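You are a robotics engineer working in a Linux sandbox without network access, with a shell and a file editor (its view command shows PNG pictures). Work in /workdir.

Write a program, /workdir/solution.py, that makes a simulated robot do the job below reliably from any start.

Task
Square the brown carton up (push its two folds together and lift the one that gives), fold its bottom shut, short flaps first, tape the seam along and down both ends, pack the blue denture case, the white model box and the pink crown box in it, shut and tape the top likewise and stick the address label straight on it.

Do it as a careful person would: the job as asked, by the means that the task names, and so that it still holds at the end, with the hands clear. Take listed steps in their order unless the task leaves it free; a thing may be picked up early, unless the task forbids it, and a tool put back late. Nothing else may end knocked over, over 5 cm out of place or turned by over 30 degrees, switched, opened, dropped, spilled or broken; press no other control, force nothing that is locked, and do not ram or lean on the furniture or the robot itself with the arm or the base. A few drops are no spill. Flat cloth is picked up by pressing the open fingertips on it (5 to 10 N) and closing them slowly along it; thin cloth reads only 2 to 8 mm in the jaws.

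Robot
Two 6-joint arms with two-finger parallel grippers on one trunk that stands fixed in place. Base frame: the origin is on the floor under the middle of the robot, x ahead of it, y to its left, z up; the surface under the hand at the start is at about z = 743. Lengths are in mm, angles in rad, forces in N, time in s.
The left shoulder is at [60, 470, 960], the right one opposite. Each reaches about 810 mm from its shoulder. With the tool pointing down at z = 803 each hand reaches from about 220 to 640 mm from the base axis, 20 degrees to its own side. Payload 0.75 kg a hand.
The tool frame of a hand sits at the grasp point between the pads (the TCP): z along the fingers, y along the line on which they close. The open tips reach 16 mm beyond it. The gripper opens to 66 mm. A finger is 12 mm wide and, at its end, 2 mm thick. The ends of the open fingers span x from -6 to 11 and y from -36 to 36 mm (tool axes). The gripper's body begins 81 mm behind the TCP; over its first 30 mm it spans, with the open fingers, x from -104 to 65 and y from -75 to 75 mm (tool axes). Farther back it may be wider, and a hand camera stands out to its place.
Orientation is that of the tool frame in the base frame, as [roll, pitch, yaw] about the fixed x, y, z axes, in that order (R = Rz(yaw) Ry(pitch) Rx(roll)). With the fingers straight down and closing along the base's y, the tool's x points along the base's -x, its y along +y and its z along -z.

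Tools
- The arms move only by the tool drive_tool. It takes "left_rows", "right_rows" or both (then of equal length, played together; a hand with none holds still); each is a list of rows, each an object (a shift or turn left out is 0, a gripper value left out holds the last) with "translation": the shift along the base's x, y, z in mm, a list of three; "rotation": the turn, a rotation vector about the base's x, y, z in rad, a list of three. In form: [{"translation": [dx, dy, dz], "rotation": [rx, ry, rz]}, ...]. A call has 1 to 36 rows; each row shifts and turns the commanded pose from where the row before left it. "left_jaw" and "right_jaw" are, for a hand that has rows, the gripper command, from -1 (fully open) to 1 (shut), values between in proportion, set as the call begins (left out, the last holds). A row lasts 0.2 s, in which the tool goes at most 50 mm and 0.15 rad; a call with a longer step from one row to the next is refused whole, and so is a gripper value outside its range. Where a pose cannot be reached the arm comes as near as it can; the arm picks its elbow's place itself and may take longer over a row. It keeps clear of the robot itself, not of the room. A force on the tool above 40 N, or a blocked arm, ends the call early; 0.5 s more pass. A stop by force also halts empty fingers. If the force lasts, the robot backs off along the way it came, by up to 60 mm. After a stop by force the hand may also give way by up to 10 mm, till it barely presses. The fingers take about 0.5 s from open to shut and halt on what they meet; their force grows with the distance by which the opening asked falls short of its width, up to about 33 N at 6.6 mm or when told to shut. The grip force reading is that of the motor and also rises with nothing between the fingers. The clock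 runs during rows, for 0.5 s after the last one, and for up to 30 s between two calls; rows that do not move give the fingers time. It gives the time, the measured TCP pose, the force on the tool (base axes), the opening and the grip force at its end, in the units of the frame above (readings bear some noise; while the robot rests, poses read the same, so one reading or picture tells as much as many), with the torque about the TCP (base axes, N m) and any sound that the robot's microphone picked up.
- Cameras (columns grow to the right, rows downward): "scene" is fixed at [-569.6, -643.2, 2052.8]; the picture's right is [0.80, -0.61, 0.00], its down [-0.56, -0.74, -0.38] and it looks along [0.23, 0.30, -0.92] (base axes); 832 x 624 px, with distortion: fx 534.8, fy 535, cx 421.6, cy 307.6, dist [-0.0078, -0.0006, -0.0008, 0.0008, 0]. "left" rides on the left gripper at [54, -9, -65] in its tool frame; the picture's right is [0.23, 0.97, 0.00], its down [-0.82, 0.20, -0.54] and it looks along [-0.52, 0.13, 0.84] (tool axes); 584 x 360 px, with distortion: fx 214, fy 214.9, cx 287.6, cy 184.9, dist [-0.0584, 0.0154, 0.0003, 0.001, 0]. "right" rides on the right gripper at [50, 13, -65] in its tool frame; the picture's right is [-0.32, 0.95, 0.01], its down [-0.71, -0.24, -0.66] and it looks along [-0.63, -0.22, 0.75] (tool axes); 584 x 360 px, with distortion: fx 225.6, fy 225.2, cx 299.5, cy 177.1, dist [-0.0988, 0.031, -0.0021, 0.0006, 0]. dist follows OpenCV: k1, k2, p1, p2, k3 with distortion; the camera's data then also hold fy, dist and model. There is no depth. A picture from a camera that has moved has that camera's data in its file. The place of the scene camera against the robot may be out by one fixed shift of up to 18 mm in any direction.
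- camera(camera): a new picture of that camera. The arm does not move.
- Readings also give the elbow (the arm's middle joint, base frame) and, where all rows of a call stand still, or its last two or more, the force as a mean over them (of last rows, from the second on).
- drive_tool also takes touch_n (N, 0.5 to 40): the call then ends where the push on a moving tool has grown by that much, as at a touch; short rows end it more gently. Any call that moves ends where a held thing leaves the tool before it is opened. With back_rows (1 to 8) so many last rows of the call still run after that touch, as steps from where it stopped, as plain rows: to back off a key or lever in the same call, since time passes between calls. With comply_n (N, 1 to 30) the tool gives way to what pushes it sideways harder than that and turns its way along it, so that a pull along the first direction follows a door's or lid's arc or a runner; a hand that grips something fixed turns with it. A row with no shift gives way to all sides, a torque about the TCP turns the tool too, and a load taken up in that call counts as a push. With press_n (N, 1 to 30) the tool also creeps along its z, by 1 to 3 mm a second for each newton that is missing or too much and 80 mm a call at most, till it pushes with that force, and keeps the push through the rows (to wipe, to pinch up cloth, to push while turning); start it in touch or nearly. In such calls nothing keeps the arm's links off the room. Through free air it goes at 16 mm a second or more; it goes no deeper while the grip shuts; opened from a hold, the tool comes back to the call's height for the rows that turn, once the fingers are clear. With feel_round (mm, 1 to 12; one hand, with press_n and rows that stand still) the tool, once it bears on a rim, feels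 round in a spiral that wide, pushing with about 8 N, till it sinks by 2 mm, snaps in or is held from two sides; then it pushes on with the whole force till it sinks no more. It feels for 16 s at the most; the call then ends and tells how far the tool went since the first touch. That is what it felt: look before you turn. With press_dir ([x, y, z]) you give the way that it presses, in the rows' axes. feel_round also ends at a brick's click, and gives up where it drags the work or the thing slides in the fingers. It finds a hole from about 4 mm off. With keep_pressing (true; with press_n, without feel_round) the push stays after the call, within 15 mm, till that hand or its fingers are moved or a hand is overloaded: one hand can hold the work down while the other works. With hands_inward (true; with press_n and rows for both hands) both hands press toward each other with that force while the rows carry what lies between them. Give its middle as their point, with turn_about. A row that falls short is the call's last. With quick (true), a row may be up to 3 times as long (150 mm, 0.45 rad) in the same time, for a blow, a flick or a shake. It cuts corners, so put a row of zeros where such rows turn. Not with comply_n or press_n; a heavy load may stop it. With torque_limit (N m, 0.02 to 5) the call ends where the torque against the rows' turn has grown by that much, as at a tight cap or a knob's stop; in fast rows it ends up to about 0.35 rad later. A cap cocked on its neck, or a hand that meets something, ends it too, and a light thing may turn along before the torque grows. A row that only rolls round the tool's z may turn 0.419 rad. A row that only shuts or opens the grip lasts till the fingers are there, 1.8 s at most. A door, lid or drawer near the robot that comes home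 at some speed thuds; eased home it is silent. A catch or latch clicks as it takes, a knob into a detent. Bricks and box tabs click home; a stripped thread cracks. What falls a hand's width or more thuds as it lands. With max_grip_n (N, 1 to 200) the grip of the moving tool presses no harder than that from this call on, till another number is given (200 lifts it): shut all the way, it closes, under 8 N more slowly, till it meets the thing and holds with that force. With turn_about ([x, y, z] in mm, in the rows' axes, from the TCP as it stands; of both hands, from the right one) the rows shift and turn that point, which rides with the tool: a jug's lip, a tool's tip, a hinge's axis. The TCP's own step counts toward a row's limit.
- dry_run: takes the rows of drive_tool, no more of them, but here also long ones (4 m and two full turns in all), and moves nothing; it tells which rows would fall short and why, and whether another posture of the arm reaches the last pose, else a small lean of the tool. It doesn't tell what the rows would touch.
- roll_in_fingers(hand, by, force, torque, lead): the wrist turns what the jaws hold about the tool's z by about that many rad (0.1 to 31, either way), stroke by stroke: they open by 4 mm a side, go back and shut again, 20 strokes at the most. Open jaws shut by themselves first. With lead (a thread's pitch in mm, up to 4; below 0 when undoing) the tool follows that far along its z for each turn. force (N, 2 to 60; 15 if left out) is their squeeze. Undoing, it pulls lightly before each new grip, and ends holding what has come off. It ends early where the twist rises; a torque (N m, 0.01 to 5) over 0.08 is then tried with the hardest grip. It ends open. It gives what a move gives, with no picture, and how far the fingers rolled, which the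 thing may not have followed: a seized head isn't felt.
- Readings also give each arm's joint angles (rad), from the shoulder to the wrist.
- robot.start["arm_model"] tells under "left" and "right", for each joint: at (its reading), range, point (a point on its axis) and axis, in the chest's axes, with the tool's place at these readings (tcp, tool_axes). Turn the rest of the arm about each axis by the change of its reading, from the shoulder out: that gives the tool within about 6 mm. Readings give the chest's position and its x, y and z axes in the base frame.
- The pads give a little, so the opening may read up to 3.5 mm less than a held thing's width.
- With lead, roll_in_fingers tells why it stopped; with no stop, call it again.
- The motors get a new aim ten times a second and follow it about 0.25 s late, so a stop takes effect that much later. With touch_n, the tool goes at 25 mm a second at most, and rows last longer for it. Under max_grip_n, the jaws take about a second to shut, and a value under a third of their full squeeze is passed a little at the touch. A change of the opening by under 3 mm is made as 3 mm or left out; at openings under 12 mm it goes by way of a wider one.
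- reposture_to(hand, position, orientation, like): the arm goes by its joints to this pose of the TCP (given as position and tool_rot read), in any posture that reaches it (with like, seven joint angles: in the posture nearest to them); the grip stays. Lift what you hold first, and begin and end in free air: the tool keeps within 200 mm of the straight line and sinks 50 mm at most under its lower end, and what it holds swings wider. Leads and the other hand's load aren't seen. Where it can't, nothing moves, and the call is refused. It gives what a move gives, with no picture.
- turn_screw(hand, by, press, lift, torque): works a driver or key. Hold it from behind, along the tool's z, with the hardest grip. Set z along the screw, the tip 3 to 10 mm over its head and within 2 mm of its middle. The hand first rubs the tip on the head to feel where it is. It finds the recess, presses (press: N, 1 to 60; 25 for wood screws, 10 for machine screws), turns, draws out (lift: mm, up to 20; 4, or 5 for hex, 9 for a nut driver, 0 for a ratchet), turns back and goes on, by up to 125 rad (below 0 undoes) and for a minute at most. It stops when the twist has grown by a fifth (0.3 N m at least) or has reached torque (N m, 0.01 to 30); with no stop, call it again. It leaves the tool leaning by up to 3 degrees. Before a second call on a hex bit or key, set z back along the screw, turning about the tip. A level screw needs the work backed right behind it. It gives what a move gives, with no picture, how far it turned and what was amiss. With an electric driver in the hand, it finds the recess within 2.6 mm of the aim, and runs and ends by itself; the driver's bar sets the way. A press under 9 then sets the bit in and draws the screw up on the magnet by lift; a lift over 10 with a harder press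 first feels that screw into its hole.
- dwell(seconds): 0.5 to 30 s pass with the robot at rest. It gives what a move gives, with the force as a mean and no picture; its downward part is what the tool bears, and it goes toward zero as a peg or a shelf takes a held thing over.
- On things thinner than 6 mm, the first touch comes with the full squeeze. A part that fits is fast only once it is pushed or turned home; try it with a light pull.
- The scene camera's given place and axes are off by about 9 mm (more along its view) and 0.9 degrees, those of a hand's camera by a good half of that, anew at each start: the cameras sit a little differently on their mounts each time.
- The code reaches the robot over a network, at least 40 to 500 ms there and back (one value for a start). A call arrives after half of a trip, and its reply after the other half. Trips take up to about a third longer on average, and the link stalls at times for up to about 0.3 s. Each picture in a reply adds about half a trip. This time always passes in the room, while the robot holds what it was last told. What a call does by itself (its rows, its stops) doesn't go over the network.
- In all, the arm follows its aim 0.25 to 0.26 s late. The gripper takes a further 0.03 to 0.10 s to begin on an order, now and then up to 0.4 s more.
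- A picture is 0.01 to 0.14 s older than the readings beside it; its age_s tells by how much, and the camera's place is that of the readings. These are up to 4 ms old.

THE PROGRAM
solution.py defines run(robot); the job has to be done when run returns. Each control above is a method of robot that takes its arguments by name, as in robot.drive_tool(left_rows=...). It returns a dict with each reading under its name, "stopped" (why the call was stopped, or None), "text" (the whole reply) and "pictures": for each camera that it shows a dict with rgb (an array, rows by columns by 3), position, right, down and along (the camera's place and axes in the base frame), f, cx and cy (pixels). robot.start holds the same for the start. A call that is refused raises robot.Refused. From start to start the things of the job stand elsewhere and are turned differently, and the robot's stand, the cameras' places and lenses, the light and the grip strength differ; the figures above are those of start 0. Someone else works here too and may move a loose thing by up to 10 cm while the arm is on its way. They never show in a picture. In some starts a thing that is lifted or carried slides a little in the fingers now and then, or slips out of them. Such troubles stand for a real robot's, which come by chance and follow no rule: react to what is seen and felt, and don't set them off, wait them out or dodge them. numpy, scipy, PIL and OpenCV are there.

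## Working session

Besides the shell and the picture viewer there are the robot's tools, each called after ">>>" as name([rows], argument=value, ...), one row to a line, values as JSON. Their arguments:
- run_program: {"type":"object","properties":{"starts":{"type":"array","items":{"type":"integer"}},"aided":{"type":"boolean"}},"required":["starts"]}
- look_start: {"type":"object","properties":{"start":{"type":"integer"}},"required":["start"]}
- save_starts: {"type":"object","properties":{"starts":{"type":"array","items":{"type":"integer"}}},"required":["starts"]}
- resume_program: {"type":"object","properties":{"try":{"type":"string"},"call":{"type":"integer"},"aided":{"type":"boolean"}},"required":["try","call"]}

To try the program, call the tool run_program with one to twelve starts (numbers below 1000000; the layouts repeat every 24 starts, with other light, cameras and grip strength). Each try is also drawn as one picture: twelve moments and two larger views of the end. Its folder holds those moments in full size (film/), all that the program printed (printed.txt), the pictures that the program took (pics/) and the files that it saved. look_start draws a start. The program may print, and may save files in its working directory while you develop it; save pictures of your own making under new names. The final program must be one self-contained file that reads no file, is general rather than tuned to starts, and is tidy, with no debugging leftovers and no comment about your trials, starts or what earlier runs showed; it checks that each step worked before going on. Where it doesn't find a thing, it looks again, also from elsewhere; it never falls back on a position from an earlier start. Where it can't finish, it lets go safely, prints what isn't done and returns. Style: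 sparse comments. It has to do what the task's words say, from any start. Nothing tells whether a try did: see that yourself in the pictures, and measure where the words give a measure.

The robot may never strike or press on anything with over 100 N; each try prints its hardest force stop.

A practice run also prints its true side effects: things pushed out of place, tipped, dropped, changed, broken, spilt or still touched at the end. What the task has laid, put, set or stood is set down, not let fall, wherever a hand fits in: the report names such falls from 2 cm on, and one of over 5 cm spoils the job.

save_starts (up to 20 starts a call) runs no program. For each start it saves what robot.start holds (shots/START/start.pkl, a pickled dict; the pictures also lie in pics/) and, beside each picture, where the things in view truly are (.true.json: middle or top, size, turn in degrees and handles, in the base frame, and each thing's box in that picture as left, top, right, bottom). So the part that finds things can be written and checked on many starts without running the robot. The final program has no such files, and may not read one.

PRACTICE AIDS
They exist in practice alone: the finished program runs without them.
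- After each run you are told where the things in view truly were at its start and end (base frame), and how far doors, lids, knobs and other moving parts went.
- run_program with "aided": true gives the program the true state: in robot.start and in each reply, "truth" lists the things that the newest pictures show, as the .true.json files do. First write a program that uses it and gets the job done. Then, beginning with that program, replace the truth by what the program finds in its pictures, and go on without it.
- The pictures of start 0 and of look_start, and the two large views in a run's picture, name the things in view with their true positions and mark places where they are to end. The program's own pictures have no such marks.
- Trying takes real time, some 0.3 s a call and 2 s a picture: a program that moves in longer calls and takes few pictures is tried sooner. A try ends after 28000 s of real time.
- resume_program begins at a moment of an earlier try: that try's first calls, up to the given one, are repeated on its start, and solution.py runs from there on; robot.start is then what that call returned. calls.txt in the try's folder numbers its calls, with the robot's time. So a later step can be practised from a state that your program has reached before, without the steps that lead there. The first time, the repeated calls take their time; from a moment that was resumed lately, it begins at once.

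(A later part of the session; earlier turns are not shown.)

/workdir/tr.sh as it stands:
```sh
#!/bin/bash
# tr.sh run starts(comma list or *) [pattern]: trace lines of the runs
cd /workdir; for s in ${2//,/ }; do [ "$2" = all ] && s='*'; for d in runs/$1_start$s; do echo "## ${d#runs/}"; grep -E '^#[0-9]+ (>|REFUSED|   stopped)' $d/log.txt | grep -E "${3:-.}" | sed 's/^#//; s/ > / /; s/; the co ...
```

```bash
cd /workdir && cat src/k_pack.py src/f_bench.py
```

```text
# ---------------------------------------------------------------- packing

SLOT, LEAN, DEPTH = 39, 13, 16


def entry_y(tilt):
    """How far past the carton's middle the fingertips must be for the hand's camera to clear the long flap."""
    return 107 * sind(tilt) + 63 * cosd(tilt) - 62


def box_grip(size, heading, pitch):
    """The hand on a box, in the box's frame."""
    length = size[heading % 180 // 90]
    ahead = np.clip(entry_y(pitch) + length / 2 - 58, 0, length / 2 - 15) if pitch < 35 else 16 - length / 3
    return Pose(R=rz(heading)) @ tip_at((ahead, 0, max(size[2] - DEPTH, 11)), pointing(pitch))


def picking_way(hand):
    return [hand.ahead(-60).raised(50), hand.ahead(-50).raised(15), hand.ahead(-18).raised(12), hand]


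def edging_way(hand, width, side):
    """For a box nearly as wide as the jaws: one finger goes down first and nudges it clear of the other."""
    across, tip = side * hand.R[:, 1], Pose(hand @ (2.5, side * OPEN / 2, 16))
    leaning = tip @ Pose(R=Rotation.from_rotvec(rad(16) * np.cross(UP, across)).as_matrix()) @ tip.inv() @ hand
    return [pose.shifted(across * (out - (OPEN - width) / 2) + UP * up)
            for pose, out, up in ((leaning, 8, 28), (leaning, 8, 7), (leaning, -1, 7), (hand, -3, 3), (hand, -3, 0))]


def box_load(size, grip):
    return carried(grip.inv(), np.column_stack([CORNERS * (size / 2 - 8) + UP * size[2] / 2, np.full(8, 12)]))


def box_width(size, grip):
    return abs(grip.R[:, 1]) @ size


class Packing(Bench):
    def __init__(self, robot):
        super().__init__(robot)
        self.packed, self.in_hand = {}, None

    def packing_way(self, box, arm, grip, slot, side):
        """The hand's way down between the flaps. The small box goes onto the low one."""
        base, low = frame(self.carton.x), self.boxes[0]
        tilt = np.clip(deg(np.arccos(-grip.R[2, 2])), 14, 28)
        x, support = SLOT * slot, 2 * BOARD
        if box is self.boxes[2]:
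            x = np.clip(self.packed[low][0], -SLOT, SLOT) if low in self.packed else x
            support += low.x[6]
        y = side * entry_y(tilt)
        pose = lambda x, y, z, lean: tip_at((x, y, z), ry(-lean) @ pointing(tilt, 90 * side))
        corners = (pose(0, 0, 0, LEAN * slot) @ grip.inv() @ Block(Pose(UP * box.x[6] / 2), box.x[4:])).corners
        z, middle = max(support - corners[:, 2].min() - 2, 59 - tilt), -corners[:, 1].mean()
        stops = ((10 * arm.side, middle, 218, 22 * arm.side), (10 * arm.side, middle, 170, 16 * arm.side),
                 (8 * arm.side, y + 3 * side, 130, 8 * arm.side), (14 * slot, y + 3 * side, z + 42, 2 * slot),
                 (x, y + 2 * side, z + 24, LEAN * slot), (x, y, z, LEAN * slot))
        return [base @ pose(*stop) for stop in stops]

    def grips(self, box, pitches):
        return [box_grip(box.x[4:], heading, pitch) for pitch in pitches for heading in range(0, 360, 90 if box.x[4] < 55 else 180)]

    def picking_margin(self, box, spot, arm, grip):
        load, arm.load, gap = arm.load, box_load(box.x[4:], grip), min(box_width(box.x[4:], grip) + 20, OPEN)
        margin = self.margin({arm: picking_way(spot @ grip)}, box.name, 'table', gap=gap)
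        arm.load = load
        return min(margin, arm.plan([spot @ grip], self.things['table'], gap)[0] + 5)

    def plan_packing(self, box, spot):
        """The arm, grip, slot and side that get the box from the spot into the carton, and their margin."""
        taken = [np.sign(self.packed[other][0]) for other in self.boxes[:2] if other in self.packed]
        slots = (taken + [1])[:1] if box is self.boxes[2] else [slot for slot in (-1, 1) if slot not in taken]

        def entry(arm, grip):
            return choose(itertools.product(slots, (1, -1)),
                          lambda how: self.margin({arm: self.packing_way(box, arm, grip, *how)}, 'carton'))

        (arm, grip), margin = choose(
            ((arm, grip) for grip in self.grips(box, (22, 16, 28, 10, 34, 3)) for arm in self.arms),
            lambda o: m - 50 if (m := self.picking_margin(box, spot, *o)) < 0 else min(m, entry(*o)[1]))
        return (arm, grip, *entry(arm, grip)[0]), margin

    def plan_fetching(self, box):
        """The arms and grips with which the box can be picked up at all, the best first."""
        options = [(min(self.picking_margin(box, frame(box.x), arm, grip), 8) - 5 * (grip.R[2, 2] > -0.8), arm, grip)
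                   for grip in self.grips(box, (10, 0, 22, 33, -12, 45, 55, 65)) for arm in self.arms]
        return sorted(options, key=lambda option: -option[0])

    def pick_up(self, box, arm, grip):
        way = lambda: picking_way(frame(box.x) @ grip)
        self.reach({arm: way()}, OPEN)
        for stop in (1, 2):
            self.move({arm: way()[stop]}, 20)
            self.settle(arm, within=(3, 1)[stop - 1])
            self.confirm(box, arm)
        down, width = way()[3:], box_width(box.x[4:], grip)
        if width > OPEN - 12:
            ways = (edging_way(down[0], width, side) for side in (1, -1))
            edging, margin = choose(ways, lambda poses: self.margin({arm: poses}, box.name, 'table'), 12)
            down = edging if margin > 0 else down
        elif width < OPEN - 24:
            self.jaws({arm: width + 20}, 1)
        for pose in down:
            self.move({arm: pose}, 6, hold=1)
            if arm.lag[2] < -7:
                raise Failed(f'a finger has landed on the {box.name}')
            self.settle(arm, within=2.5, tries=1)
        self.jaws({arm: 0}, 6, max_grip_n=15)
        trace('picked', box.name, arm.name, box.x[4:].round(), arm.width, len(down))
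        if abs(arm.width - width) > 6:
            self.jaws({arm: OPEN})
            raise Failed(f'the fingers have missed the {box.name}')
        del self.things[box.name]
        arm.load, arm.least_width, self.in_hand = box_load(box.x[4:], grip), 15, (box, arm, grip)
        self.move({arm: way()[2::-1]}, 15)

    def set_down(self, way):
        """Carries the box along the way, lets go and comes back."""
        box, arm, grip = self.in_hand
        self.reach({arm: way})
        for part in (way[:1], way[1:-3], way[-3:-1]):
            self.move({arm: part}, 14)
            if norm(arm.lag) > 12:
                self.move({arm: way[0]}, 14)
                raise Failed(f'the {box.name} is held up on its way down')
            self.settle(arm, within=2, tries=2)
        self.move({arm: way[-1]}, 4, hold=1)
        lies = arm.pose @ grip.inv()
        box.x = changed(box.x, range(4), (*lies.p, lies.yaw))
        self.in_hand = None
        arm.unload()
        self.jaws({arm: min(arm.width + 14, OPEN)}, max_grip_n=200)
        self.move({arm: way[-2::-1]}, 12)

    def set_on_table(self, spot):
        box, _, grip = self.in_hand
        self.set_down(picking_way((spot @ grip).raised(-1)))
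        self.put(box, changed(box.x, 2, self.floor))

    def bring_near(self, box):
        packer = self.left if distance(self.left, self.carton.x[:3]) < 595 else self.right
        self.move_box(box, packer, self.things['carton'], lambda spot: self.plan_packing(box, spot)[1])

    def move_box(self, box, taker, keep_off, later):
        """Moves a box to a free spot on the table, within the taker's reach and with a margin for what comes later."""
        def cost(placed, yaw):
            outline = placed(rim_points(*box.x[4:6] / 2))
            far = [distance(arm, placed(NONE)[:, 0]) for arm in (options[0][0], taker)]
            return (beyond(np.max(far, axis=0), 540, 50) + beyond(-self.table_room(outline).min(1), -15, 5)
                    + beyond(-self.elbow_room(outline, box.name).min(1), -25, 8) + norm(outline.mean(1) - box.x[:3], axis=1) / 1500
                    + beyond(-clearance(np.insert(placed(UP * 50), 3, 0, -1), keep_off), -110, 20))

        options = sorted(self.plan_fetching(box), key=lambda option: (option[1] is not taker) - option[0])
        if options[0][0] < -10:
            raise Failed(f'the {box.name} is out of reach')
        options = [option[1:] for option in options[:6] if option[0] >= min(options[0][0] - 2, 5)]
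        carrier = lambda spot: choose(options, lambda option: self.picking_margin(box, spot, *option))
        spots = (spot for spot in self.spots(cost, range(0, 360, 20), 25) if self.table_room(spot.p[None])[0] > 25)
        spot, margin = choose(spots, lambda s: m - 150 if (m := carrier(s)[1]) < 0 else min(m, later(s)), 8, 150)
        arm, grip = carrier(spot)[0]
        trace('pack', 'relay', box.name[:5], arm.name, round(deg(np.arccos(-grip.R[2, 2]))), spot.p[:2], round(margin))
        self.station(self.other(arm))
        self.pick_up(box, arm, grip)
        self.set_on_table(spot)
        self.locate(box, [arm])

    def look_inside(self, box):
        """Notes the box as packed if it is seen to lie in the carton."""
        base, views = frame(self.carton.x), []
        peeks = lambda arm, side: [base @ tip_at((x, 8 * side, 150), ry(-16 * arm.side) @ pointing(0, 90 * side)) for x in (-20, 20)]
        arms = sorted(self.arms, key=lambda arm: norm(arm.pose.p - base.p))
        (arm, side), _ = choose(itertools.product(arms, (1, -1)), lambda o: self.margin({o[0]: peeks(*o)}, 'carton'))
        for pose in peeks(arm, side):
            self.reach({arm: [pose]}, OPEN)
            views += self.pictures(arm)
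        for support in [0] + [other.x[6] for other in self.packed if box is self.boxes[2]]:
            x, share = box.find(views, (base.p - 110, base.p + 110), self.floor + 7 + support)
            place = base.inv() @ x[:3]
            trace('inside', box.name, place.round(), round(share, 2))
            if share > SURE and (abs(place[:2]) < (85, 60)).all():
                self.packed[box] = place
                break
        self.lift(70, arm)

    def put_back(self, box):
        if self.in_hand and self.in_hand[0] is box and len(self.in_hand[1].load):
            self.attempt(lambda: self.set_on_table(frame(box.x)))

    def recover(self, box):
        """Puts back a box that is still in the hand, or finds out where it has got to."""
        self.put_back(box)
        self.in_hand = None
        self.locate_carton()
        if box.name not in self.things:
            box.tumbled = True
            if not self.carton.lying:
                self.look_inside(box)
        if box not in self.packed:
            self.search(box)

    def pack_box(self, box, arm, grip, slot, side):
        self.locate_carton()
        self.station(self.other(arm))
        self.pick_up(box, arm, grip)
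        self.set_down(self.packing_way(box, arm, grip, slot, side))
        self.look_inside(box)
        if box not in self.packed:
            raise Failed(f'the {box.name} is not to be seen in the carton')

    def pack(self):
        moved = []
        for _ in range(14):
            ready = [box for box in self.boxes[:2 + (self.boxes[0] in self.packed)] if box not in self.packed]
            if not ready:
                return
            (box, (plan, _)), margin = choose(((b, self.plan_packing(b, frame(b.x))) for b in ready),
                                              lambda o: o[1][1] + 6 * moved.count(o[0]), 4)
            if margin >= 4:
                trace('pack', box.name[:5], plan[0].name, round(deg(np.arccos(-plan[1].R[2, 2]))), *plan[2:], round(margin))
            else:
                box = choose(ready, lambda b: self.plan_fetching(b)[0][0], 4)[0]
                moved.append(box)
            if not self.attempt(lambda: self.pack_box(box, *plan) if margin >= 4 else self.bring_near(box)):
                self.recover(box)
        raise Failed('the boxes do not get into the carton')

# ---------------------------------------------------------------- the bench

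SURVEY = ((330, 400, 1040, 0, 0, 0), (280, 390, 1000, 30, -35, 0), (400, 330, 950, 38, -30, 0), (300, 260, 1000, 10, 0, -50),
          (290, 130, 1060, 5, -10, 0), (230, -30, 1000, 35, -35, 0), (330, 20, 1020, 20, -50, -25), (430, -110, 960, 48, -45, 0),
          (430, -30, 1110, 45, -50, -20), (420, 130, 1050, 15, -85, 0), (570, 200, 1110, 35, -55, 20), (450, 330, 1190, 25, -35, 0),
          (440, 300, 1060, 25, -85, 30), (480, 280, 1180, 60, -50, 175), (400, 180, 1040, 50, -90, 170), (480, -40, 1000, 55, -35, 170),
          (350, 20, 1060, 45, -25, 150), (340, 260, 1050, 45, -10, 160))
AREA = (130, -720), (820, 470)
SURE = 0.4


def distance(arm, points):
    return norm((points - arm.shoulder)[..., :2], axis=-1)


def beyond(value, limit, scale):
    return (np.maximum(value - limit, 0) / scale) ** 2


def choose(options, margin, enough=8, most=60):
    """The first option with enough margin, or else the best one."""
    best = -np.inf, None
    for option in itertools.islice(options, most):
        best = max(best, (margin(option), option), key=lambda b: b[0])
        if best[0] >= enough:
            break
    return best[::-1]


def straight_edge(depth, inside):
    """The depth at which the points change most sharply from outside to inside, and how many of them do."""
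    counts, edges = np.histogram(depth, np.arange(-500, 501, 5), weights=inside - 0.5)
    steps = np.convolve(counts, np.repeat((1, -1), 3), 'valid')
    return edges[steps.argmax() + 3], steps.max()


class Bench(Rig):
    """Knows where the things are and where there is room for them."""

    def __init__(self, robot):
        super().__init__(robot)
        self.carton, self.gun, self.label = Carton(), Gun(), Label()
        self.boxes = [Box('blue denture case', (83, 57, 38), 8, 'blue', 'white', (0.625, 0.425, 0)),
                      Box('white model box', (78, 54, 46), 0, 'white', 'green', (1, 0.3, 0.35)),
                      Box('pink crown box', (45, 37, 25), 4.5, 'pink', 'white', (0.74, 0.415, 0))]
        self.floor, self.space, self.gun_home = BENCH, None, None
        self.things['table'] = [span((0, -1000, 0), (1000, 1000, BENCH + 160)), span((570, -1000, 0), (1000, 1000, BENCH + 290))]

    def both(self, way):
        """The values of way for the carton's left end (-1) and its right end (1), by arm."""
        return {self.left: way(-1), self.right: way(1)}

    def pictures(self, *arms):
        self.note(self.robot.dwell(seconds=0.5), [])
        return [View(self, arm, self.robot.camera(camera=arm.name)['pictures'][arm.name]) for arm in arms]

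    def station(self, arm, x=300, y=480, z=1060, tilt=0, bearing=0, roll=0):
        self.reach({arm: [Pose((x, y * arm.side, z), pointing(tilt, bearing * arm.side, roll * arm.side))]})

    def tour(self, shift):
        views = []
        for arm in self.arms:
            self.station(self.other(arm))
            for station in SURVEY:
                self.station(arm, *station + shift * vec(20, -40, 15, 0, 10, 15))
                views += self.pictures(arm)
        return views

    def survey(self):
        things = [self.carton, self.gun, self.label] + self.boxes
        views = [View(self, arm, self.robot.start['pictures'][arm.name]) for arm in self.arms]
        for attempt in range(2):
            views += self.tour(attempt)
            for gate in (0.2, 0.012):
                cloud = calibrate(self.arms, views, gate)
            for arm in self.arms:
                balance(arm, views)
            for thing in things:
                if self.accept(thing, *thing.find(views[-2 * len(SURVEY):], AREA, self.floor)) and thing is self.carton:
                    self.floor = thing.x[2]
            missing = [thing.name for thing in things if thing.x is None]
            if not missing:
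                break
        else:
            raise Failed('not found: ' + ', '.join(missing))
        self.gun_home = self.gun.x
        self.things['feeder'] = [self.label.feeder]
        self.things['table'] = [span((0, -1000, 0), (1000, 1000, self.floor))]
        cloud = np.column_stack([cloud, np.full(len(cloud), 20)])
        self.things['clutter'] = [cloud[(clearance(cloud[:, None], self.around()) > 0) & (cloud[:, 2] < self.floor + 290)]]
        self.map_table(views)

    def accept(self, thing, x, score):
        if score > SURE:
            self.put(thing, x)
        return score > SURE

    def put(self, thing, x):
        thing.x, self.things[thing.name] = x, thing.blocks(x)

    def map_table(self, views):
        points, bare, seen = grid(*AREA, 5, self.floor), 0, 0
        border = frame(self.carton.x) @ rim_points(195, 140)
        for view in views:
            tones, inside = view.pick(view.tone, border)
            if inside.mean() > 0.4:
                tone, inside_all = view.pick(cv2.blur(view.tone, (3, 3)), points)
                bare += inside_all & (norm((tone - np.median(tones[inside], axis=0)) / (0.4, 0.14, 0.14), axis=-1) < 1)
                seen += inside_all
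        covers = [block for thing in self.boxes + [self.carton, self.gun] for block in self.things[thing.name]]
        bare, covered = bare > 0.35 * seen, np.min([block.distance(points) for block in covers], axis=0) < 12
        free = ndimage.binary_opening(ndimage.binary_closing(bare | covered, iterations=2), iterations=2)
        yaw = max(range(-30, 31), key=lambda a: straight_edge(points[~covered] @ rz(a)[:, 0], bare[~covered])[1])
        for depth in (points @ rz(yaw)[:, 0], points @ -rz(yaw)[:, 1]):
            free &= depth > straight_edge(depth[~covered], bare[~covered])[0]
        self.space = 5 * (ndimage.distance_transform_edt(free) - ndimage.distance_transform_edt(~free))

    def elbow_room(self, points, *but):
        """How far points on the table lie from the things on it."""
        balls = np.concatenate([points + 15 * UP, np.zeros(points.shape[:-1] + (1,))], -1)
        return clearance(balls[..., None, :], self.around('table', 'clutter', *but))

    def table_room(self, points):
        column, row = np.moveaxis((points[..., :2] - AREA[0]) / 5, -1, 0)
        return ndimage.map_coordinates(self.space, [row, column], order=1, cval=-99)

    def spots(self, cost, yaws, cell=20):
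        """Frames on the table, the cheapest first. The cost gets a function that places points in all frames."""
        cells = grid((240, -320), (640, 300), cell, self.floor).reshape(-1, 1, 3)
        costs = np.array([cost(lambda points: cells + np.reshape(points, (-1, 3)) @ rz(yaw).T, yaw) for yaw in yaws])
        for k, i in zip(*np.unravel_index(np.argsort(costs, axis=None), costs.shape)):
            yield Pose(cells[i, 0], rz(yaws[k]))

    def margin(self, ways, *but, gap=None):
        return min(arm.plan(poses, self.around(*but), gap)[0] for arm, poses in ways.items())

    def look(self, target, arms, away, attempt=0, slopes=(58, 48, 38)):
        arms = [arm for arm in arms if distance(arm, target) < 850] or arms[:1]
        for arm in sorted(arms, key=lambda arm: arm.side * arm.pose.p[1]):
            others = self.obstacles(arm)
            bearing = heading(target - arm.shoulder) + arm.side * (0, 35, -30)[attempt % 3]
            options = (looking(arm, target, bearing + arm.side * b, slope, away + more)
                       for more in (0, 50, 100, 170) for b in (0, 25, -25) for slope in slopes)
            self.reach({arm: [choose(options, lambda pose: arm.plan([pose], others, OPEN)[0], 20)[0]]}, OPEN)
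        return self.pictures(*arms)

    def locate(self, thing, arms=None, height=0, away=300, reach=150):
        """Looks at a thing anew, from further sides until it is found."""
        views, arms = [], arms or [min(self.free_arms(), key=lambda arm: distance(arm, thing.x[:3]))]
        for attempt in range(3):
            views += self.look(thing.x[:3] + UP * height, arms, away + 30 * attempt, attempt)
            if len(views) > 1 and self.accept(thing, *thing.find(views, (thing.x - reach, thing.x + reach), self.floor)):
                return views
        raise Failed(f'the {thing.name} is not to be seen')

    def search(self, thing):
        """Looks for a thing near its last place and then all over the table."""
        with contextlib.suppress(Failed):
            return self.locate(thing)
        thing.tumbled = True
        self.things.pop(thing.name, None)
        views = [view for arm in self.free_arms() for y in (0, 350) for attempt in range(2)
                 for view in self.look(vec(450, y * arm.side, self.floor), [arm], 430, attempt)]
        thing.x = thing.find(views, AREA, self.floor)[0]
        return self.locate(thing)

    def confirm(self, thing, arm):
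        """Makes sure from close by that a thing has not been moved."""
        outline = Outline(thing.blocks, thing.x, self.pictures(arm), step=4)
        if not self.accept(thing, *outline.refine(thing.x, (2, 2, 0, 2), (4, 3, 2, 1.5, 1))):
            raise Failed(f'the {thing.name} is not where it was')

    def attempt(self, step):
        """Tells whether the step got through, and takes the hands back if not."""
        try:
            step()
        except Failed as trouble:
            trace('trouble', trouble, [f.name for f in traceback.extract_tb(trouble.__traceback__)[1:]])
            with contextlib.suppress(Failed):
                self.back_off()
            return False
        return True

    def locate_carton(self):
        return self.locate(self.carton, self.free_arms(), self.carton.middle(self.carton.x).p[2] - self.floor, 370, 300)
```

```bash
cd /workdir && ./tr.sh 083 61 | awk '$1>440 && $1<570' | cut -c1-220; ./tr.sh 083 65 | awk '$1>640 && $1<900' | cut -c1-220
```

```text
470 c 361 -180 743 -70 -0 -0 1 1 1 0.75 C=[431, -149, 790] y-70 t90 kb=90 lb=89 lw=89 rb=89
470 == stand_upright cpu 86
470 pack relay blue  left 10 [290.  30.] 20
476 see blue 325 152 744 132 85 59 40 0.67 [([324.0, 156.0, 762.0], -49.0)]
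481 see blue 324 152 744 132 85 59 40 0.67 [([324.0, 156.0, 762.0], -49.0)]
487 picked blue denture case left [85. 59. 40.] 61.3 5
502 see blue 295 26 743 100 88 59 39 0.93 [([294.0, 31.0, 762.0], -80.0)]
502 pack blue  right 22 -1 1 23
507 c 360 -180 743 -71 -0 -0 1 1 1 0.76 C=[431, -149, 790] y-70 t90 kb=90 lb=89 lw=89 rb=89
513 see blue 294 26 743 101 88 59 39 0.28 [([294.0, 31.0, 762.0], -80.0)]
513 trouble the blue denture case is not where it was ['<lambda>', 'pack_box', 'pick_up', 'confirm']
520 c 361 -180 743 -71 -0 -1 1 1 1 0.78 C=[431, -149, 790] y-70 t90 kb=90 lb=89 lw=89 rb=89
526 see blue 295 26 743 100 88 59 39 0.93 [([294.0, 31.0, 762.0], -80.0)]
526 pack blue  right 22 -1 1 23
531 c 360 -180 743 -71 -0 -0 1 1 1 0.76 C=[431, -149, 790] y-70 t90 kb=90 lb=89 lw=89 rb=89
536 see blue 294 25 743 100 88 59 39 0.33 [([294.0, 31.0, 762.0], -80.0)]
536 trouble the blue denture case is not where it was ['<lambda>', 'pack_box', 'pick_up', 'confirm']
543 c 361 -180 743 -70 0 -1 1 1 1 0.78 C=[431, -149, 790] y-70 t90 kb=90 lb=89 lw=89 rb=89
549 see blue 295 26 743 100 88 59 39 0.93 [([294.0, 31.0, 762.0], -80.0)]
549 pack blue  right 22 -1 1 23
554 c 361 -180 743 -70 -0 -1 1 1 1 0.78 C=[431, -149, 790] y-70 t90 kb=90 lb=89 lw=89 rb=89
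559 see blue 294 26 743 101 88 59 39 0.28 [([294.0, 31.0, 762.0], -80.0)]
559 trouble the blue denture case is not where it was ['<lambda>', 'pack_box', 'pick_up', 'confirm']
566 c 361 -180 743 -70 -0 -0 1 1 1 0.76 C=[431, -149, 790] y-70 t90 kb=90 lb=89 lw=89 rb=89
644 picked white model box left [79. 55. 45.] 53.8 5
661 see white 316 30 736 80 79 54 47 0.93 [([311.0, 32.0, 757.0], 80.0)]
661 pack white right 22 1 1 25
666 c 362 -180 735 -70 -0 -1 1 1 1 0.72 C=[425, -152, 781] y-70 t90 kb=90 lb=89 lw=90 rb=89
671 see white 316 28 736 80 79 54 47 0.62 [([311.0, 32.0, 757.0], 80.0)]
675 see white 316 28 736 80 79 54 47 0.42 [([311.0, 32.0, 757.0], 80.0)]
683 picked white model box right [79. 54. 47.] 53.8 5
692 trouble the white model box is held up on its way down ['<lambda>', 'pack_box', 'set_down']
708 c 366 -180 735 -68 0 -1 2 -1 0 0.68 C=[428, -151, 781] y-68 t90 kb=90 lb=89 lw=90 rb=89
714 see white 313 29 736 84 79 55 47 0.93 [([307.0, 31.0, 757.0], 84.0)]
714 pack white right 22 1 1 26
719 c 366 -180 735 -69 0 -0 1 -1 0 0.68 C=[428, -151, 781] y-68 t90 kb=90 lb=89 lw=90 rb=89
724 see white 312 27 736 83 79 55 47 0.60 [([307.0, 31.0, 757.0], 84.0)]
730 see white 312 27 736 83 79 55 47 0.41 [([307.0, 31.0, 757.0], 84.0)]
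738 picked white model box right [79. 55. 47.] 54.1 5
739    stopped in row 8 (right hand): the held thing left the tool
739 trouble a thing has slipped out of the right hand ['<lambda>', 'pack_box', 'pick_up', 'move', 'play', 'note', 'note']
748 c 366 -180 735 -69 -0 -1 1 1 -0 0.73 C=[428, -151, 781] y-68 t90 kb=90 lb=89 lw=90 rb=89
754 inside white model box [-17.  11.   7.] 0.53
755 == pack cpu 119
755 turn to slide [ 400. -120.] -83 -224 22
779 c 395 -120 736 -83 0 2 0 -0 1 0.72 C=[461, -108, 781] y-82 t90 kb=90 lb=89 lw=90 rb=89
779 == keep_in_reach cpu 123
801 c 397 -125 736 -83 0 56 56 -1 0 0.77 C=[463, -114, 781] y-82 t90 kb=90 lb=89 lt=53 lw=90 rb=89 rt=54
834 c 396 -136 735 -87 -1 87 86 41 22 0.73 C=[463, -128, 781] y-87 t90 ft=21 kb=90 kt=41 lb=89 lt=85 lw=89 rb=89 rt=86
852 c 395 -135 735 -88 -0 86 86 45 41 0.73 C=[461, -129, 781] y-88 t90 ft=41 kb=90 kt=45 lb=89 lt=86 lw=89 rb=89 rt=86
852 == fold_flaps cpu 131
852 == keep_in_reach cpu 131
856 see tape 525 -454 762 -36 0 0 0.65 [([484.0, -434.0, 763.0], -36.0)]
859 see tape 525 -454 762 -36 0 0 0.72 [([484.0, -434.0, 763.0], -36.0)]
867 range 1 112 40
874 held [ -2.  -0.  -5. 106.  -0.   1.] 0.75 true swing 107 pry -0 h [ 1.  1. 15.]
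883 held [  1.  -1.  -4. 106.  -0.   0.] 0.68 true swing 107 pry -0 h [ 2.  2. 16.]
892 held [ -3.  -1.  -4. 109.  -1.   1.] 0.66 true swing 110 pry -1 h [ 3.  2. 20.]
```

```bash
cd /workdir && grep -h "inside" runs/08[0-3]_*/printed.txt runs/07*_*/printed.txt | awk '{print $3, $NF}' | sort | awk '{a[$1]=a[$1]" "$2} END {for (k in a) print k, a[k]}'; cat src/e_things.py src/d_fit.py
```

```text
# ---------------------------------------------------------------- the things

BENCH, FEEDER = 743, 75
LENGTH, WIDTH, HEIGHT, FLAP, BOARD = 200, 140, 91, 71, 4
SIDES = LEFT, RIGHT, NEAR, FAR = range(4)


def frame(x):
    return Pose(x[:3], rz(x[3]))


class Carton:
    """Its x holds the point of the table under its middle, its yaw, its skew and the angles of the four flaps
    that are up or, while it lies, toward the robot. Its length runs from the left arm to the right one."""
    name = 'carton'

    def __init__(self):
        self.x, self.lying, self.lower, self.taped = None, True, 0, False

    def middle(self, x):
        if self.lying:
            return frame(x) @ Pose(UP * (WIDTH / 2 * cosd(x[4]) + BOARD), rx(90))
        return frame(x).raised(HEIGHT / 2 + (BOARD / 2 if self.lower else FLAP))

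    @property
    def rim(self):
        return self.middle(self.x).raised(HEIGHT / 2)

    @property
    def flaps(self):
        return self.x[5:]

    def blocks(self, x):
        across, pose, blocks = rz(-x[4]) @ EY * WIDTH / 2, self.middle(x), []
        for side, wall in enumerate((Pose(-EX * LENGTH / 2, rz(180 - x[4])), Pose(EX * LENGTH / 2, rz(-x[4])),
                                     Pose(-across, rz(-90)), Pose(across, rz(90)))):
            wall = pose @ wall @ Pose(EX * BOARD / 2)
            length, top = (WIDTH, HEIGHT / 2 - 3.5) if side < NEAR else (LENGTH, HEIGHT / 2)
            blocks.append(Block(wall, (BOARD, length, 2 * top)))
            for end, angle in ((1, x[5 + side]), (-1, self.lower)):
                hinge = wall @ Pose(UP * end * top, ry(-end * angle))
                blocks.append(Block(hinge.ahead(end * FLAP / 2), (BOARD, length - 6, FLAP)))
        return blocks

    def turned(self, spot):
        """The carton after a quarter turn away from the robot."""
        other = copy.copy(self)
        other.lying, other.lower, other.taped = not self.lying, self.lower if self.lying else 90, False
        other.x = vec(*spot.p, spot.yaw, 2, 0, 0, 0, 0)
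        return other

    def find(self, views, area, floor):
        if self.x is None:
            return self.find_flat(views, area, floor)
        outline = Outline(self.blocks, self.x, views, step=12)
        found = (self.find_flat(views, area, floor) if self.x[4] > 85
                 else self.fit(outline, outline.sweep(self.x, 44, range(-15, 16, 3))))
        if found[1] > 0.48:
            return found
        guesses = [x for skew in ((0,) if self.lower or self.taped else range(0, 81 if self.lying else 41, 10))
                   for x in outline.sweep(changed(self.x, 4, skew), 140, range(-48, 49, 6))]
        return max(found, self.fit(outline, sorted(guesses, key=outline.score)[-5:]), key=lambda f: f[1])

    def fit(self, outline, guesses, again=True):
        fixed, found = self.lying or self.taped, []
        for x in guesses:
            lean = vec(*rz(x[3])[:, 0] * -self.lying * WIDTH / 2 * sind(1) * cosd(x[4]), 0, 1, 0, 0, 0, 0)
            x = max((x + k * lean for k in range(-12, 13, 2) if not (k and (self.lower or self.taped))), key=outline.score)
            for side in () if fixed else SIDES:
                angles = [a for a in range(-12, 91, 3) if side >= NEAR or abs(a - self.flaps[side]) < 36]
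                x = outline.scan(x, 5 + side, angles)
            found.append(outline.refine(x, (8, 8, 0.3, 4, 4) + (0 if fixed else 6,) * 4))
        rating = lambda f: outline.score(f[0]) * f[1]
        best = max(found, key=rating)
        if again and best[1] < 0.75:
            return max(best, self.fit(outline, [changed(best[0], [3, 4], best[0][3:5] + d) for d in (-3, 3)], False), key=rating)
        return best

    def find_flat(self, views, area, floor):
        creases = [((-170, y), (170, y)) for y in (-115, -44, 44, 115)]
        folds = [((x, -115), (x, 115)) for x in (-170, 170)] + [((x, 45 * s), (x, 115 * s)) for x in (-34, -26) for s in (-1, 1)]
        found = []
        for z in (-2, 8, 18) if self.x is None else (9,):
            points = grid(*area, 4, floor + z)
            tones, seen = zip(*(view.pick(view.tone, points) for view in views))
            seen = ndimage.binary_erosion(seen, np.ones((1, 3, 3)))[..., None]
            u, v = ((g * seen).sum(0) / (seen.sum(0) + 0.1 * len(views)) for g in np.gradient(tones, axis=(2, 1)))
            slope = [(a * b).sum(-1).astype(np.float32) for a, b in ((u, u), (u, v), (v, v))]
            found.append(match(points, [(folds, lambda yaw: ridges(slope, yaw, 0.02)),
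                                        (creases, lambda yaw: ridges(slope, yaw + 90, 0.02))], range(-170, 10, 2)))
        pose, _ = max(found, key=lambda f: f[1])
        x = vec(*pose.raised(-10).p, pose.yaw, 88, 0, 0, 0, 0)
        x, share = Outline(self.blocks, x, views, step=16).refine(x, (9, 9, 9 if self.x is None else 0.3, 3))
        return x, 1.25 * share


class Box:
    """One of the things to pack. Its x holds the middle of its bottom, its yaw and its size."""

    def __init__(self, name, size, radius, colour, patch_colour, patch):
        self.name, self.size, self.radius = name, vec(*size), radius
        self.colour, self.patch_colour, self.patch = colour, patch_colour, patch
        self.x, self.tumbled, self.upright = None, False, True

    def blocks(self, x):
        length, width, y = self.patch * x[[4, 5, 5]] * self.upright
        body = frame(x).raised(x[6] / 2), x[4:7]
        return [Rounded(*body, self.radius) if self.radius else Block(*body),
                Block(frame(x) @ Pose((0, y, x[6])), (length, width, 0))]

    def find(self, views, area, floor):
        found = []
        for order in ([0, 1, 2], [0, 1, 2], [0, 2, 1], [1, 2, 0])[:4 if self.tumbled else 1]:
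            self.upright = not found
            found.append((*self.find_lying(views, area, floor, self.size[order]), self.upright))
        x, score, self.upright = max(found, key=lambda f: f[1])
        return x, score

    def find_lying(self, views, area, floor, size):
        points, (length, width, y) = grid(*area, 2.5, floor + size[2]), self.patch * size[[0, 1, 1]] * self.upright
        body = vote(views, points, self.colour)
        parts = [(oblong(0.82 * size[0], 0.72 * size[1] - y, -y / 2), body), (oblong(*size[:2] + 20), 1 - body)]
        if self.upright:
            parts.append((oblong(0.8 * length, 0.6 * width, y), vote(views, points, self.patch_colour)))
        pose, score = match(points, parts, range(0, 360 if y else 180, 6))
        x = vec(*pose.p[:2], floor, pose.yaw, *size)
        outline = Outline(self.blocks, x, nearest(views, pose.p), step=5)
        x, share = outline.refine(outline.sweep(x, 4, range(-12, 13, 4))[0], (5, 5, 0.3, 6, 3, 2, 2), (2, 1.5, 1, 0.8, 0.8))
        return x, min(score, share)


class Label:
    """The label on its feeder; its x axis leads from the free end to the feeder."""
    name = 'address label'
    x = None

    @staticmethod
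    def blocks(x):
        return [Block(frame(x), (114, 76, 0)), Block(frame(x) @ Pose(-3 * EX), (20, 62, 0))]

    @property
    def feeder(self):
        return Block(frame(self.x) @ Pose((32, 0, -38)), (110, 120, 74))

    def find(self, views, area, floor):
        points = grid(*area, 3, floor + FEEDER)
        white = vote(views, points, 'white')
        pose, score = match(points, [(oblong(12, 54), vote(views, points, 'red')), (oblong(104, 68), white),
                                     (oblong(134, 96), 1 - white)], range(-90, 90, 4))
        x = vec(*pose.p, pose.yaw)
        x, share = Outline(self.blocks, x, nearest(views, pose.p)).refine(x, (5, 5, 3, 4))
        return x, min(score, share)


class Gun:
    """The tape gun. Its origin is the middle of the roller; its x axis leads from the handle to it and z out of the hub.
    Its x holds the middle of the roll and the yaw, roll and pitch."""
    name = 'tape gun'
    hub, handle = vec(-106, 60, 1), vec(-236, 36, 0)
    parts = (Drum(Pose(hub), (110, 110, 50)), Drum(Pose(hub), (76, 76, 50.2)), Drum(Pose(), (23, 23, 52)),
             Block(Pose((-233, 36, 0)), (126, 21, 29)), Wedge(Pose((-88, 36.5, -27.5)), (190, 81, 2)))
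    x, tumbled = None, False

    def pose(self, x):
        return frame(x) @ Pose(R=rx(x[4]) @ ry(x[5])) @ Pose(-self.hub)

    def level(self, x):
        """The pose of a gun that lies flat, hub up, with its handle in the same place."""
        return Pose(self.pose(x) @ self.handle, rz(x[3])) @ Pose(-self.handle)

    def blocks(self, x):
        return [self.pose(x) @ part for part in self.parts]

    def find(self, views, area, floor):
        points, found = grid(*area, 4, floor + 54), []
        red, brown, handle = vote(views, points, 'red'), vote(views, points, 'brown'), vote(views, points - 18 * UP, 'red')
        for roll, bare in ((0, slice(12)), (180, slice(9, 11)))[:1 + self.tumbled]:
            pose, score = match(points, [(circle(28)[bare], red), (circle(47)[bare], brown), (circle(66), 1 - red),
                                         ([[(x, -24 * cosd(roll)) for x in (-180, -80)]], handle)], range(0, 360, 4))
            x = vec(*pose.p[:2], floor + 29 - roll / 60, pose.yaw, roll, 0)
            outline = Outline(self.blocks, x, nearest(views, pose.p))
            x, share = outline.refine(outline.sweep(x, 8, range(-12, 13, 2))[0], (5, 5, 2, 4) + (4, 4) * self.tumbled)
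            found.append((x, min(score, share)))
        return max(found, key=lambda f: f[1])


class HeldGun(Gun):
    """Its x holds how far the gun has slipped in the fingers, and its swing, pry and twist between them."""
    bulk = vec((0, 0, 14, 15), (0, 0, -14, 15), (-35, 18, 0, 30), (-180, 36, 0, 18),
               *[(30 * cosd(a) - 107, 30 * sind(a) + 60, 0, 29) for a in range(0, 360, 60)])
    x = vec(-3, 1, 0, 133, 0, 0)

    def __init__(self, arm):
        self.arm = arm

    @staticmethod
    def grip(x):
        return Pose(x[:3] + Gun.handle, rx(x[5]) @ rz(-x[4]) @ pointing(x[3])).ahead(-13)

    def find(self, views):
        hand = self.arm.pose
        shape = lambda x: [pose @ part for pose in [hand @ self.grip(x).inv()] for part in self.parts]
        outline = Outline(shape, self.x, views)
        x, pries = changed(self.x, [1, 5], (1, 0)), np.arange(-8, 11, 1.5)
        x = outline.best(x, [changed(x, [3, 4], (swing, pry)) for swing in np.arange(95, 165, 1.5) for pry in pries])
        x = outline.best(x, [changed(x, [0, 4], (x[0] + slip, pry)) for slip in range(-30, 25, 6) for pry in pries])
        x = outline.best(x, [changed(x, [0, 2, 3], (x[0] + slip, sunk, x[3] - (sunk - x[2]) / 2.4 + swing))
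                             for slip in (-6, 0, 6) for sunk in range(-12, 29, 4) for swing in np.arange(-3, 4, 1.5)])
        return outline.refine(x, (6, 2, 4, 3, 3, 3))


def nearest(views, point, count=8):
    return sorted((v for v in views if v.pick(v.clear, point[None])[1][0]), key=lambda v: norm(v.pose.p - point))[:count]


# ---------------------------------------------------------------- fitting blocks to pictures

class Outline:
    """The edges of shape(x), a list of blocks. The parameters x begin with a position and a yaw."""

    def __init__(self, shape, x, views, screens=(), step=8):
        self.shape, self.views, self.screens = shape, views, list(screens)
        self.samples = [block.edges(step) for block in shape(x)]

    def points(self, blocks):
        return np.vstack([b.pose @ (s[:, 0] * b.size / 2) for b, s in zip(blocks, self.samples)])

    def seen(self, x, cell=6):
        """For each view: the numbers, places, pixels and normals of the samples in sight, one to a cell of pixels."""
        blocks = self.shape(x)
        points = self.points(blocks)
        along, facing = np.vstack([s[:, 1:] @ b.pose.R.T for b, s in zip(blocks, self.samples)]).transpose(1, 0, 2)
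        for view in self.views:
            rays = unit(points - view.pose.p)
            own = np.flatnonzero(view.pick(view.clear, points)[1] & (abs((rays * facing).sum(1)) < 0.13)
                                 & (abs((rays * along).sum(1)) < 0.96))
            for block in blocks + self.screens:
                own = own[~block.hides(view.pose.p, points[own])]
            if len(own) > 5:
                own = own[np.unique(view.project(points[own])[0] // cell @ (1, 1e5), return_index=True)[1]]
                pixels = view.project(points[own])[0]
                yield view, own, points[own], pixels, unit(view.project(points[own] + along[own])[0] - pixels)[:, ::-1] * (1, -1)

    @staticmethod
    def support(view, pixels, normals):
        column, row = np.moveaxis(np.clip(pixels / 2 + 0.5, 0, np.array(view.lines.shape[:0:-1]) - 1).astype(int), -1, 0)
        return view.lines[np.rint(heading(normals.T) / 15).astype(int) % 12, row, column].sum(-1, dtype=float) - 0.06 * len(normals)

    def score(self, x):
        return sum(self.support(view, pixels, normals) for view, _, _, pixels, normals in self.seen(x))

    def sweep(self, x, reach, turns, keep=3):
        """The best few of all shifts within reach at each of the turns."""
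        shifts = grid((-reach, -reach), (reach + 1, reach + 1), max(4, reach / 22), 0)
        scores = np.zeros((len(turns),) + shifts.shape[:2])
        for score, yaw in zip(scores, turns):
            for view, _, points, _, normals in self.seen(changed(x, 3, x[3] + yaw)):
                score += self.support(view, view.project(points[::2] + shifts[:, :, None])[0], normals[::2])
        peaks = sorted(np.argwhere(scores == ndimage.maximum_filter(scores, 5)), key=lambda p: -scores[tuple(p)])
        return [np.concatenate([x[:3] + shifts[i, j], [x[3] + turns[k]], x[4:]]) for k, i, j in peaks[:keep]]

    def best(self, x, options):
        """The best of many options that are seen much like x."""
        points = np.array([self.points(self.shape(option)) for option in options])
        return options[np.argmax(sum(self.support(view, view.project(points[:, own])[0], normals)
                                     for view, own, _, _, normals in self.seen(x)))]

    def scan(self, x, index, values):
        return max((changed(x, index, v) for v in values), key=self.score)

    def refine(self, x, spread, widths=(3, 2, 1.5, 1, 1, 0.8)):
        """Draws the edges to those in the pictures. Returns x and the share of the samples that lie on one."""
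        start, spread, share = x, np.array(spread, float), 0
        free = np.flatnonzero(spread)
        offsets = np.arange(-7, 7.1, 0.5)
        for width in widths:
            nearby = np.array([self.points(self.shape(changed(x, i, x[i] + 0.1))) for i in free])
            H, g, hits = np.diag(spread[free] ** -2.0), (start - x)[free] / spread[free] ** 2, [[False]]
            for view, own, points, pixels, normals in self.seen(x, 1):
                across = pixels[:, None] + offsets[:, None] * normals[:, None]
                profile = sum(cv2.remap(view.tone, (across + t * normals[:, None, ::-1] * (1, -1)).astype(np.float32),
                                        None, cv2.INTER_LINEAR) for t in (-1.5, 0, 1.5)) / 3
                slope = norm(profile[:, 2:] - profile[:, :-2], axis=-1)
                before, here, after = slope[:, :-2], slope[:, 1:-1], slope[:, 2:]
                place = offsets[2:-2] + 0.25 * (after - before) / np.maximum(2 * here - before - after, 1e-6)
                clearness = (here >= np.maximum(before, after)) * here ** 2 / (here ** 2 + 0.03 ** 2)
                weight = clearness * np.exp(-0.5 * (place / width) ** 2)
                weight /= weight.sum(1, keepdims=True) + 0.3
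                J = ((view.project(nearby[:, own])[0] - pixels) * normals).sum(-1) * 10
                H += J * weight.sum(1) @ J.T / width ** 2
                g += J @ (weight * place).sum(1) / width ** 2
                close = np.maximum(view.focus[0] / norm(points - view.pose.p, axis=1, keepdims=True), 1)
                hits.append(((clearness > 0.4) & (abs(place) < close)).any(1))
            x, share = changed(x, free, x[free] + np.linalg.solve(H, g)), np.concatenate(hits).mean()
        return x, share


def changed(x, index, value):
    x = np.array(x, float)
    x[index] = value
    return x


def grid(low, high, cell, z):
    return np.stack(np.meshgrid(np.arange(low[0], high[0], cell), np.arange(low[1], high[1], cell), [float(z)]), -1)[:, :, 0]


def vote(views, points, colour):
    """The share of the views in which each point has the colour."""
    values, seen = zip(*(view.pick(view.mask(colour).astype(np.float32), points) for view in views))
    return (np.array(values) * seen).sum(0) / (np.sum(seen, 0) + 0.03 * len(views))


def match(points, marks, yaws):
    """Where on a level grid a pattern fits best. Its marks are lines, each with a map that is high along them."""
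    cell, best = points[0, 1, 0] - points[0, 0, 0], (-1, None)
    for yaw in yaws:
        score = 1
        for lines, layer in marks:
            dots = np.vstack([np.linspace(a, b, int(norm(vec(*a) - b)) + 1) for a, b in lines]) @ rz(yaw)[:2, :2].T / cell
            half = int(abs(dots).max()) + 1.5
            kernel = np.histogram2d(dots[:, 1], dots[:, 0], np.arange(-half, half + 1))[0] / len(dots)
            layer = (layer(yaw) if callable(layer) else layer).astype(np.float32)
            score = score * cv2.filter2D(layer, -1, kernel, borderType=cv2.BORDER_CONSTANT)
        if score.max() > best[0]:
            best = score.max(), Pose(points.reshape(-1, 3)[score.argmax()], rz(yaw))
    return best[1], abs(best[0]) ** (1 / len(marks))


def loop(corners):
    return list(zip(corners, np.roll(corners, 1, 0)))


def oblong(length, width, y=0):
    return loop(vec((1, 1), (1, -1), (-1, -1), (-1, 1)) * (length / 2, width / 2) + (0, y))


def circle(radius):
    return loop([rz(a)[:2, 0] * radius for a in range(0, 360, 30)])


def rim_points(half_length, half_width):
    return np.vstack([np.linspace((*a, 0), (*b, 0), 9)[1:] for a, b in oblong(2 * half_length, 2 * half_width)])
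```

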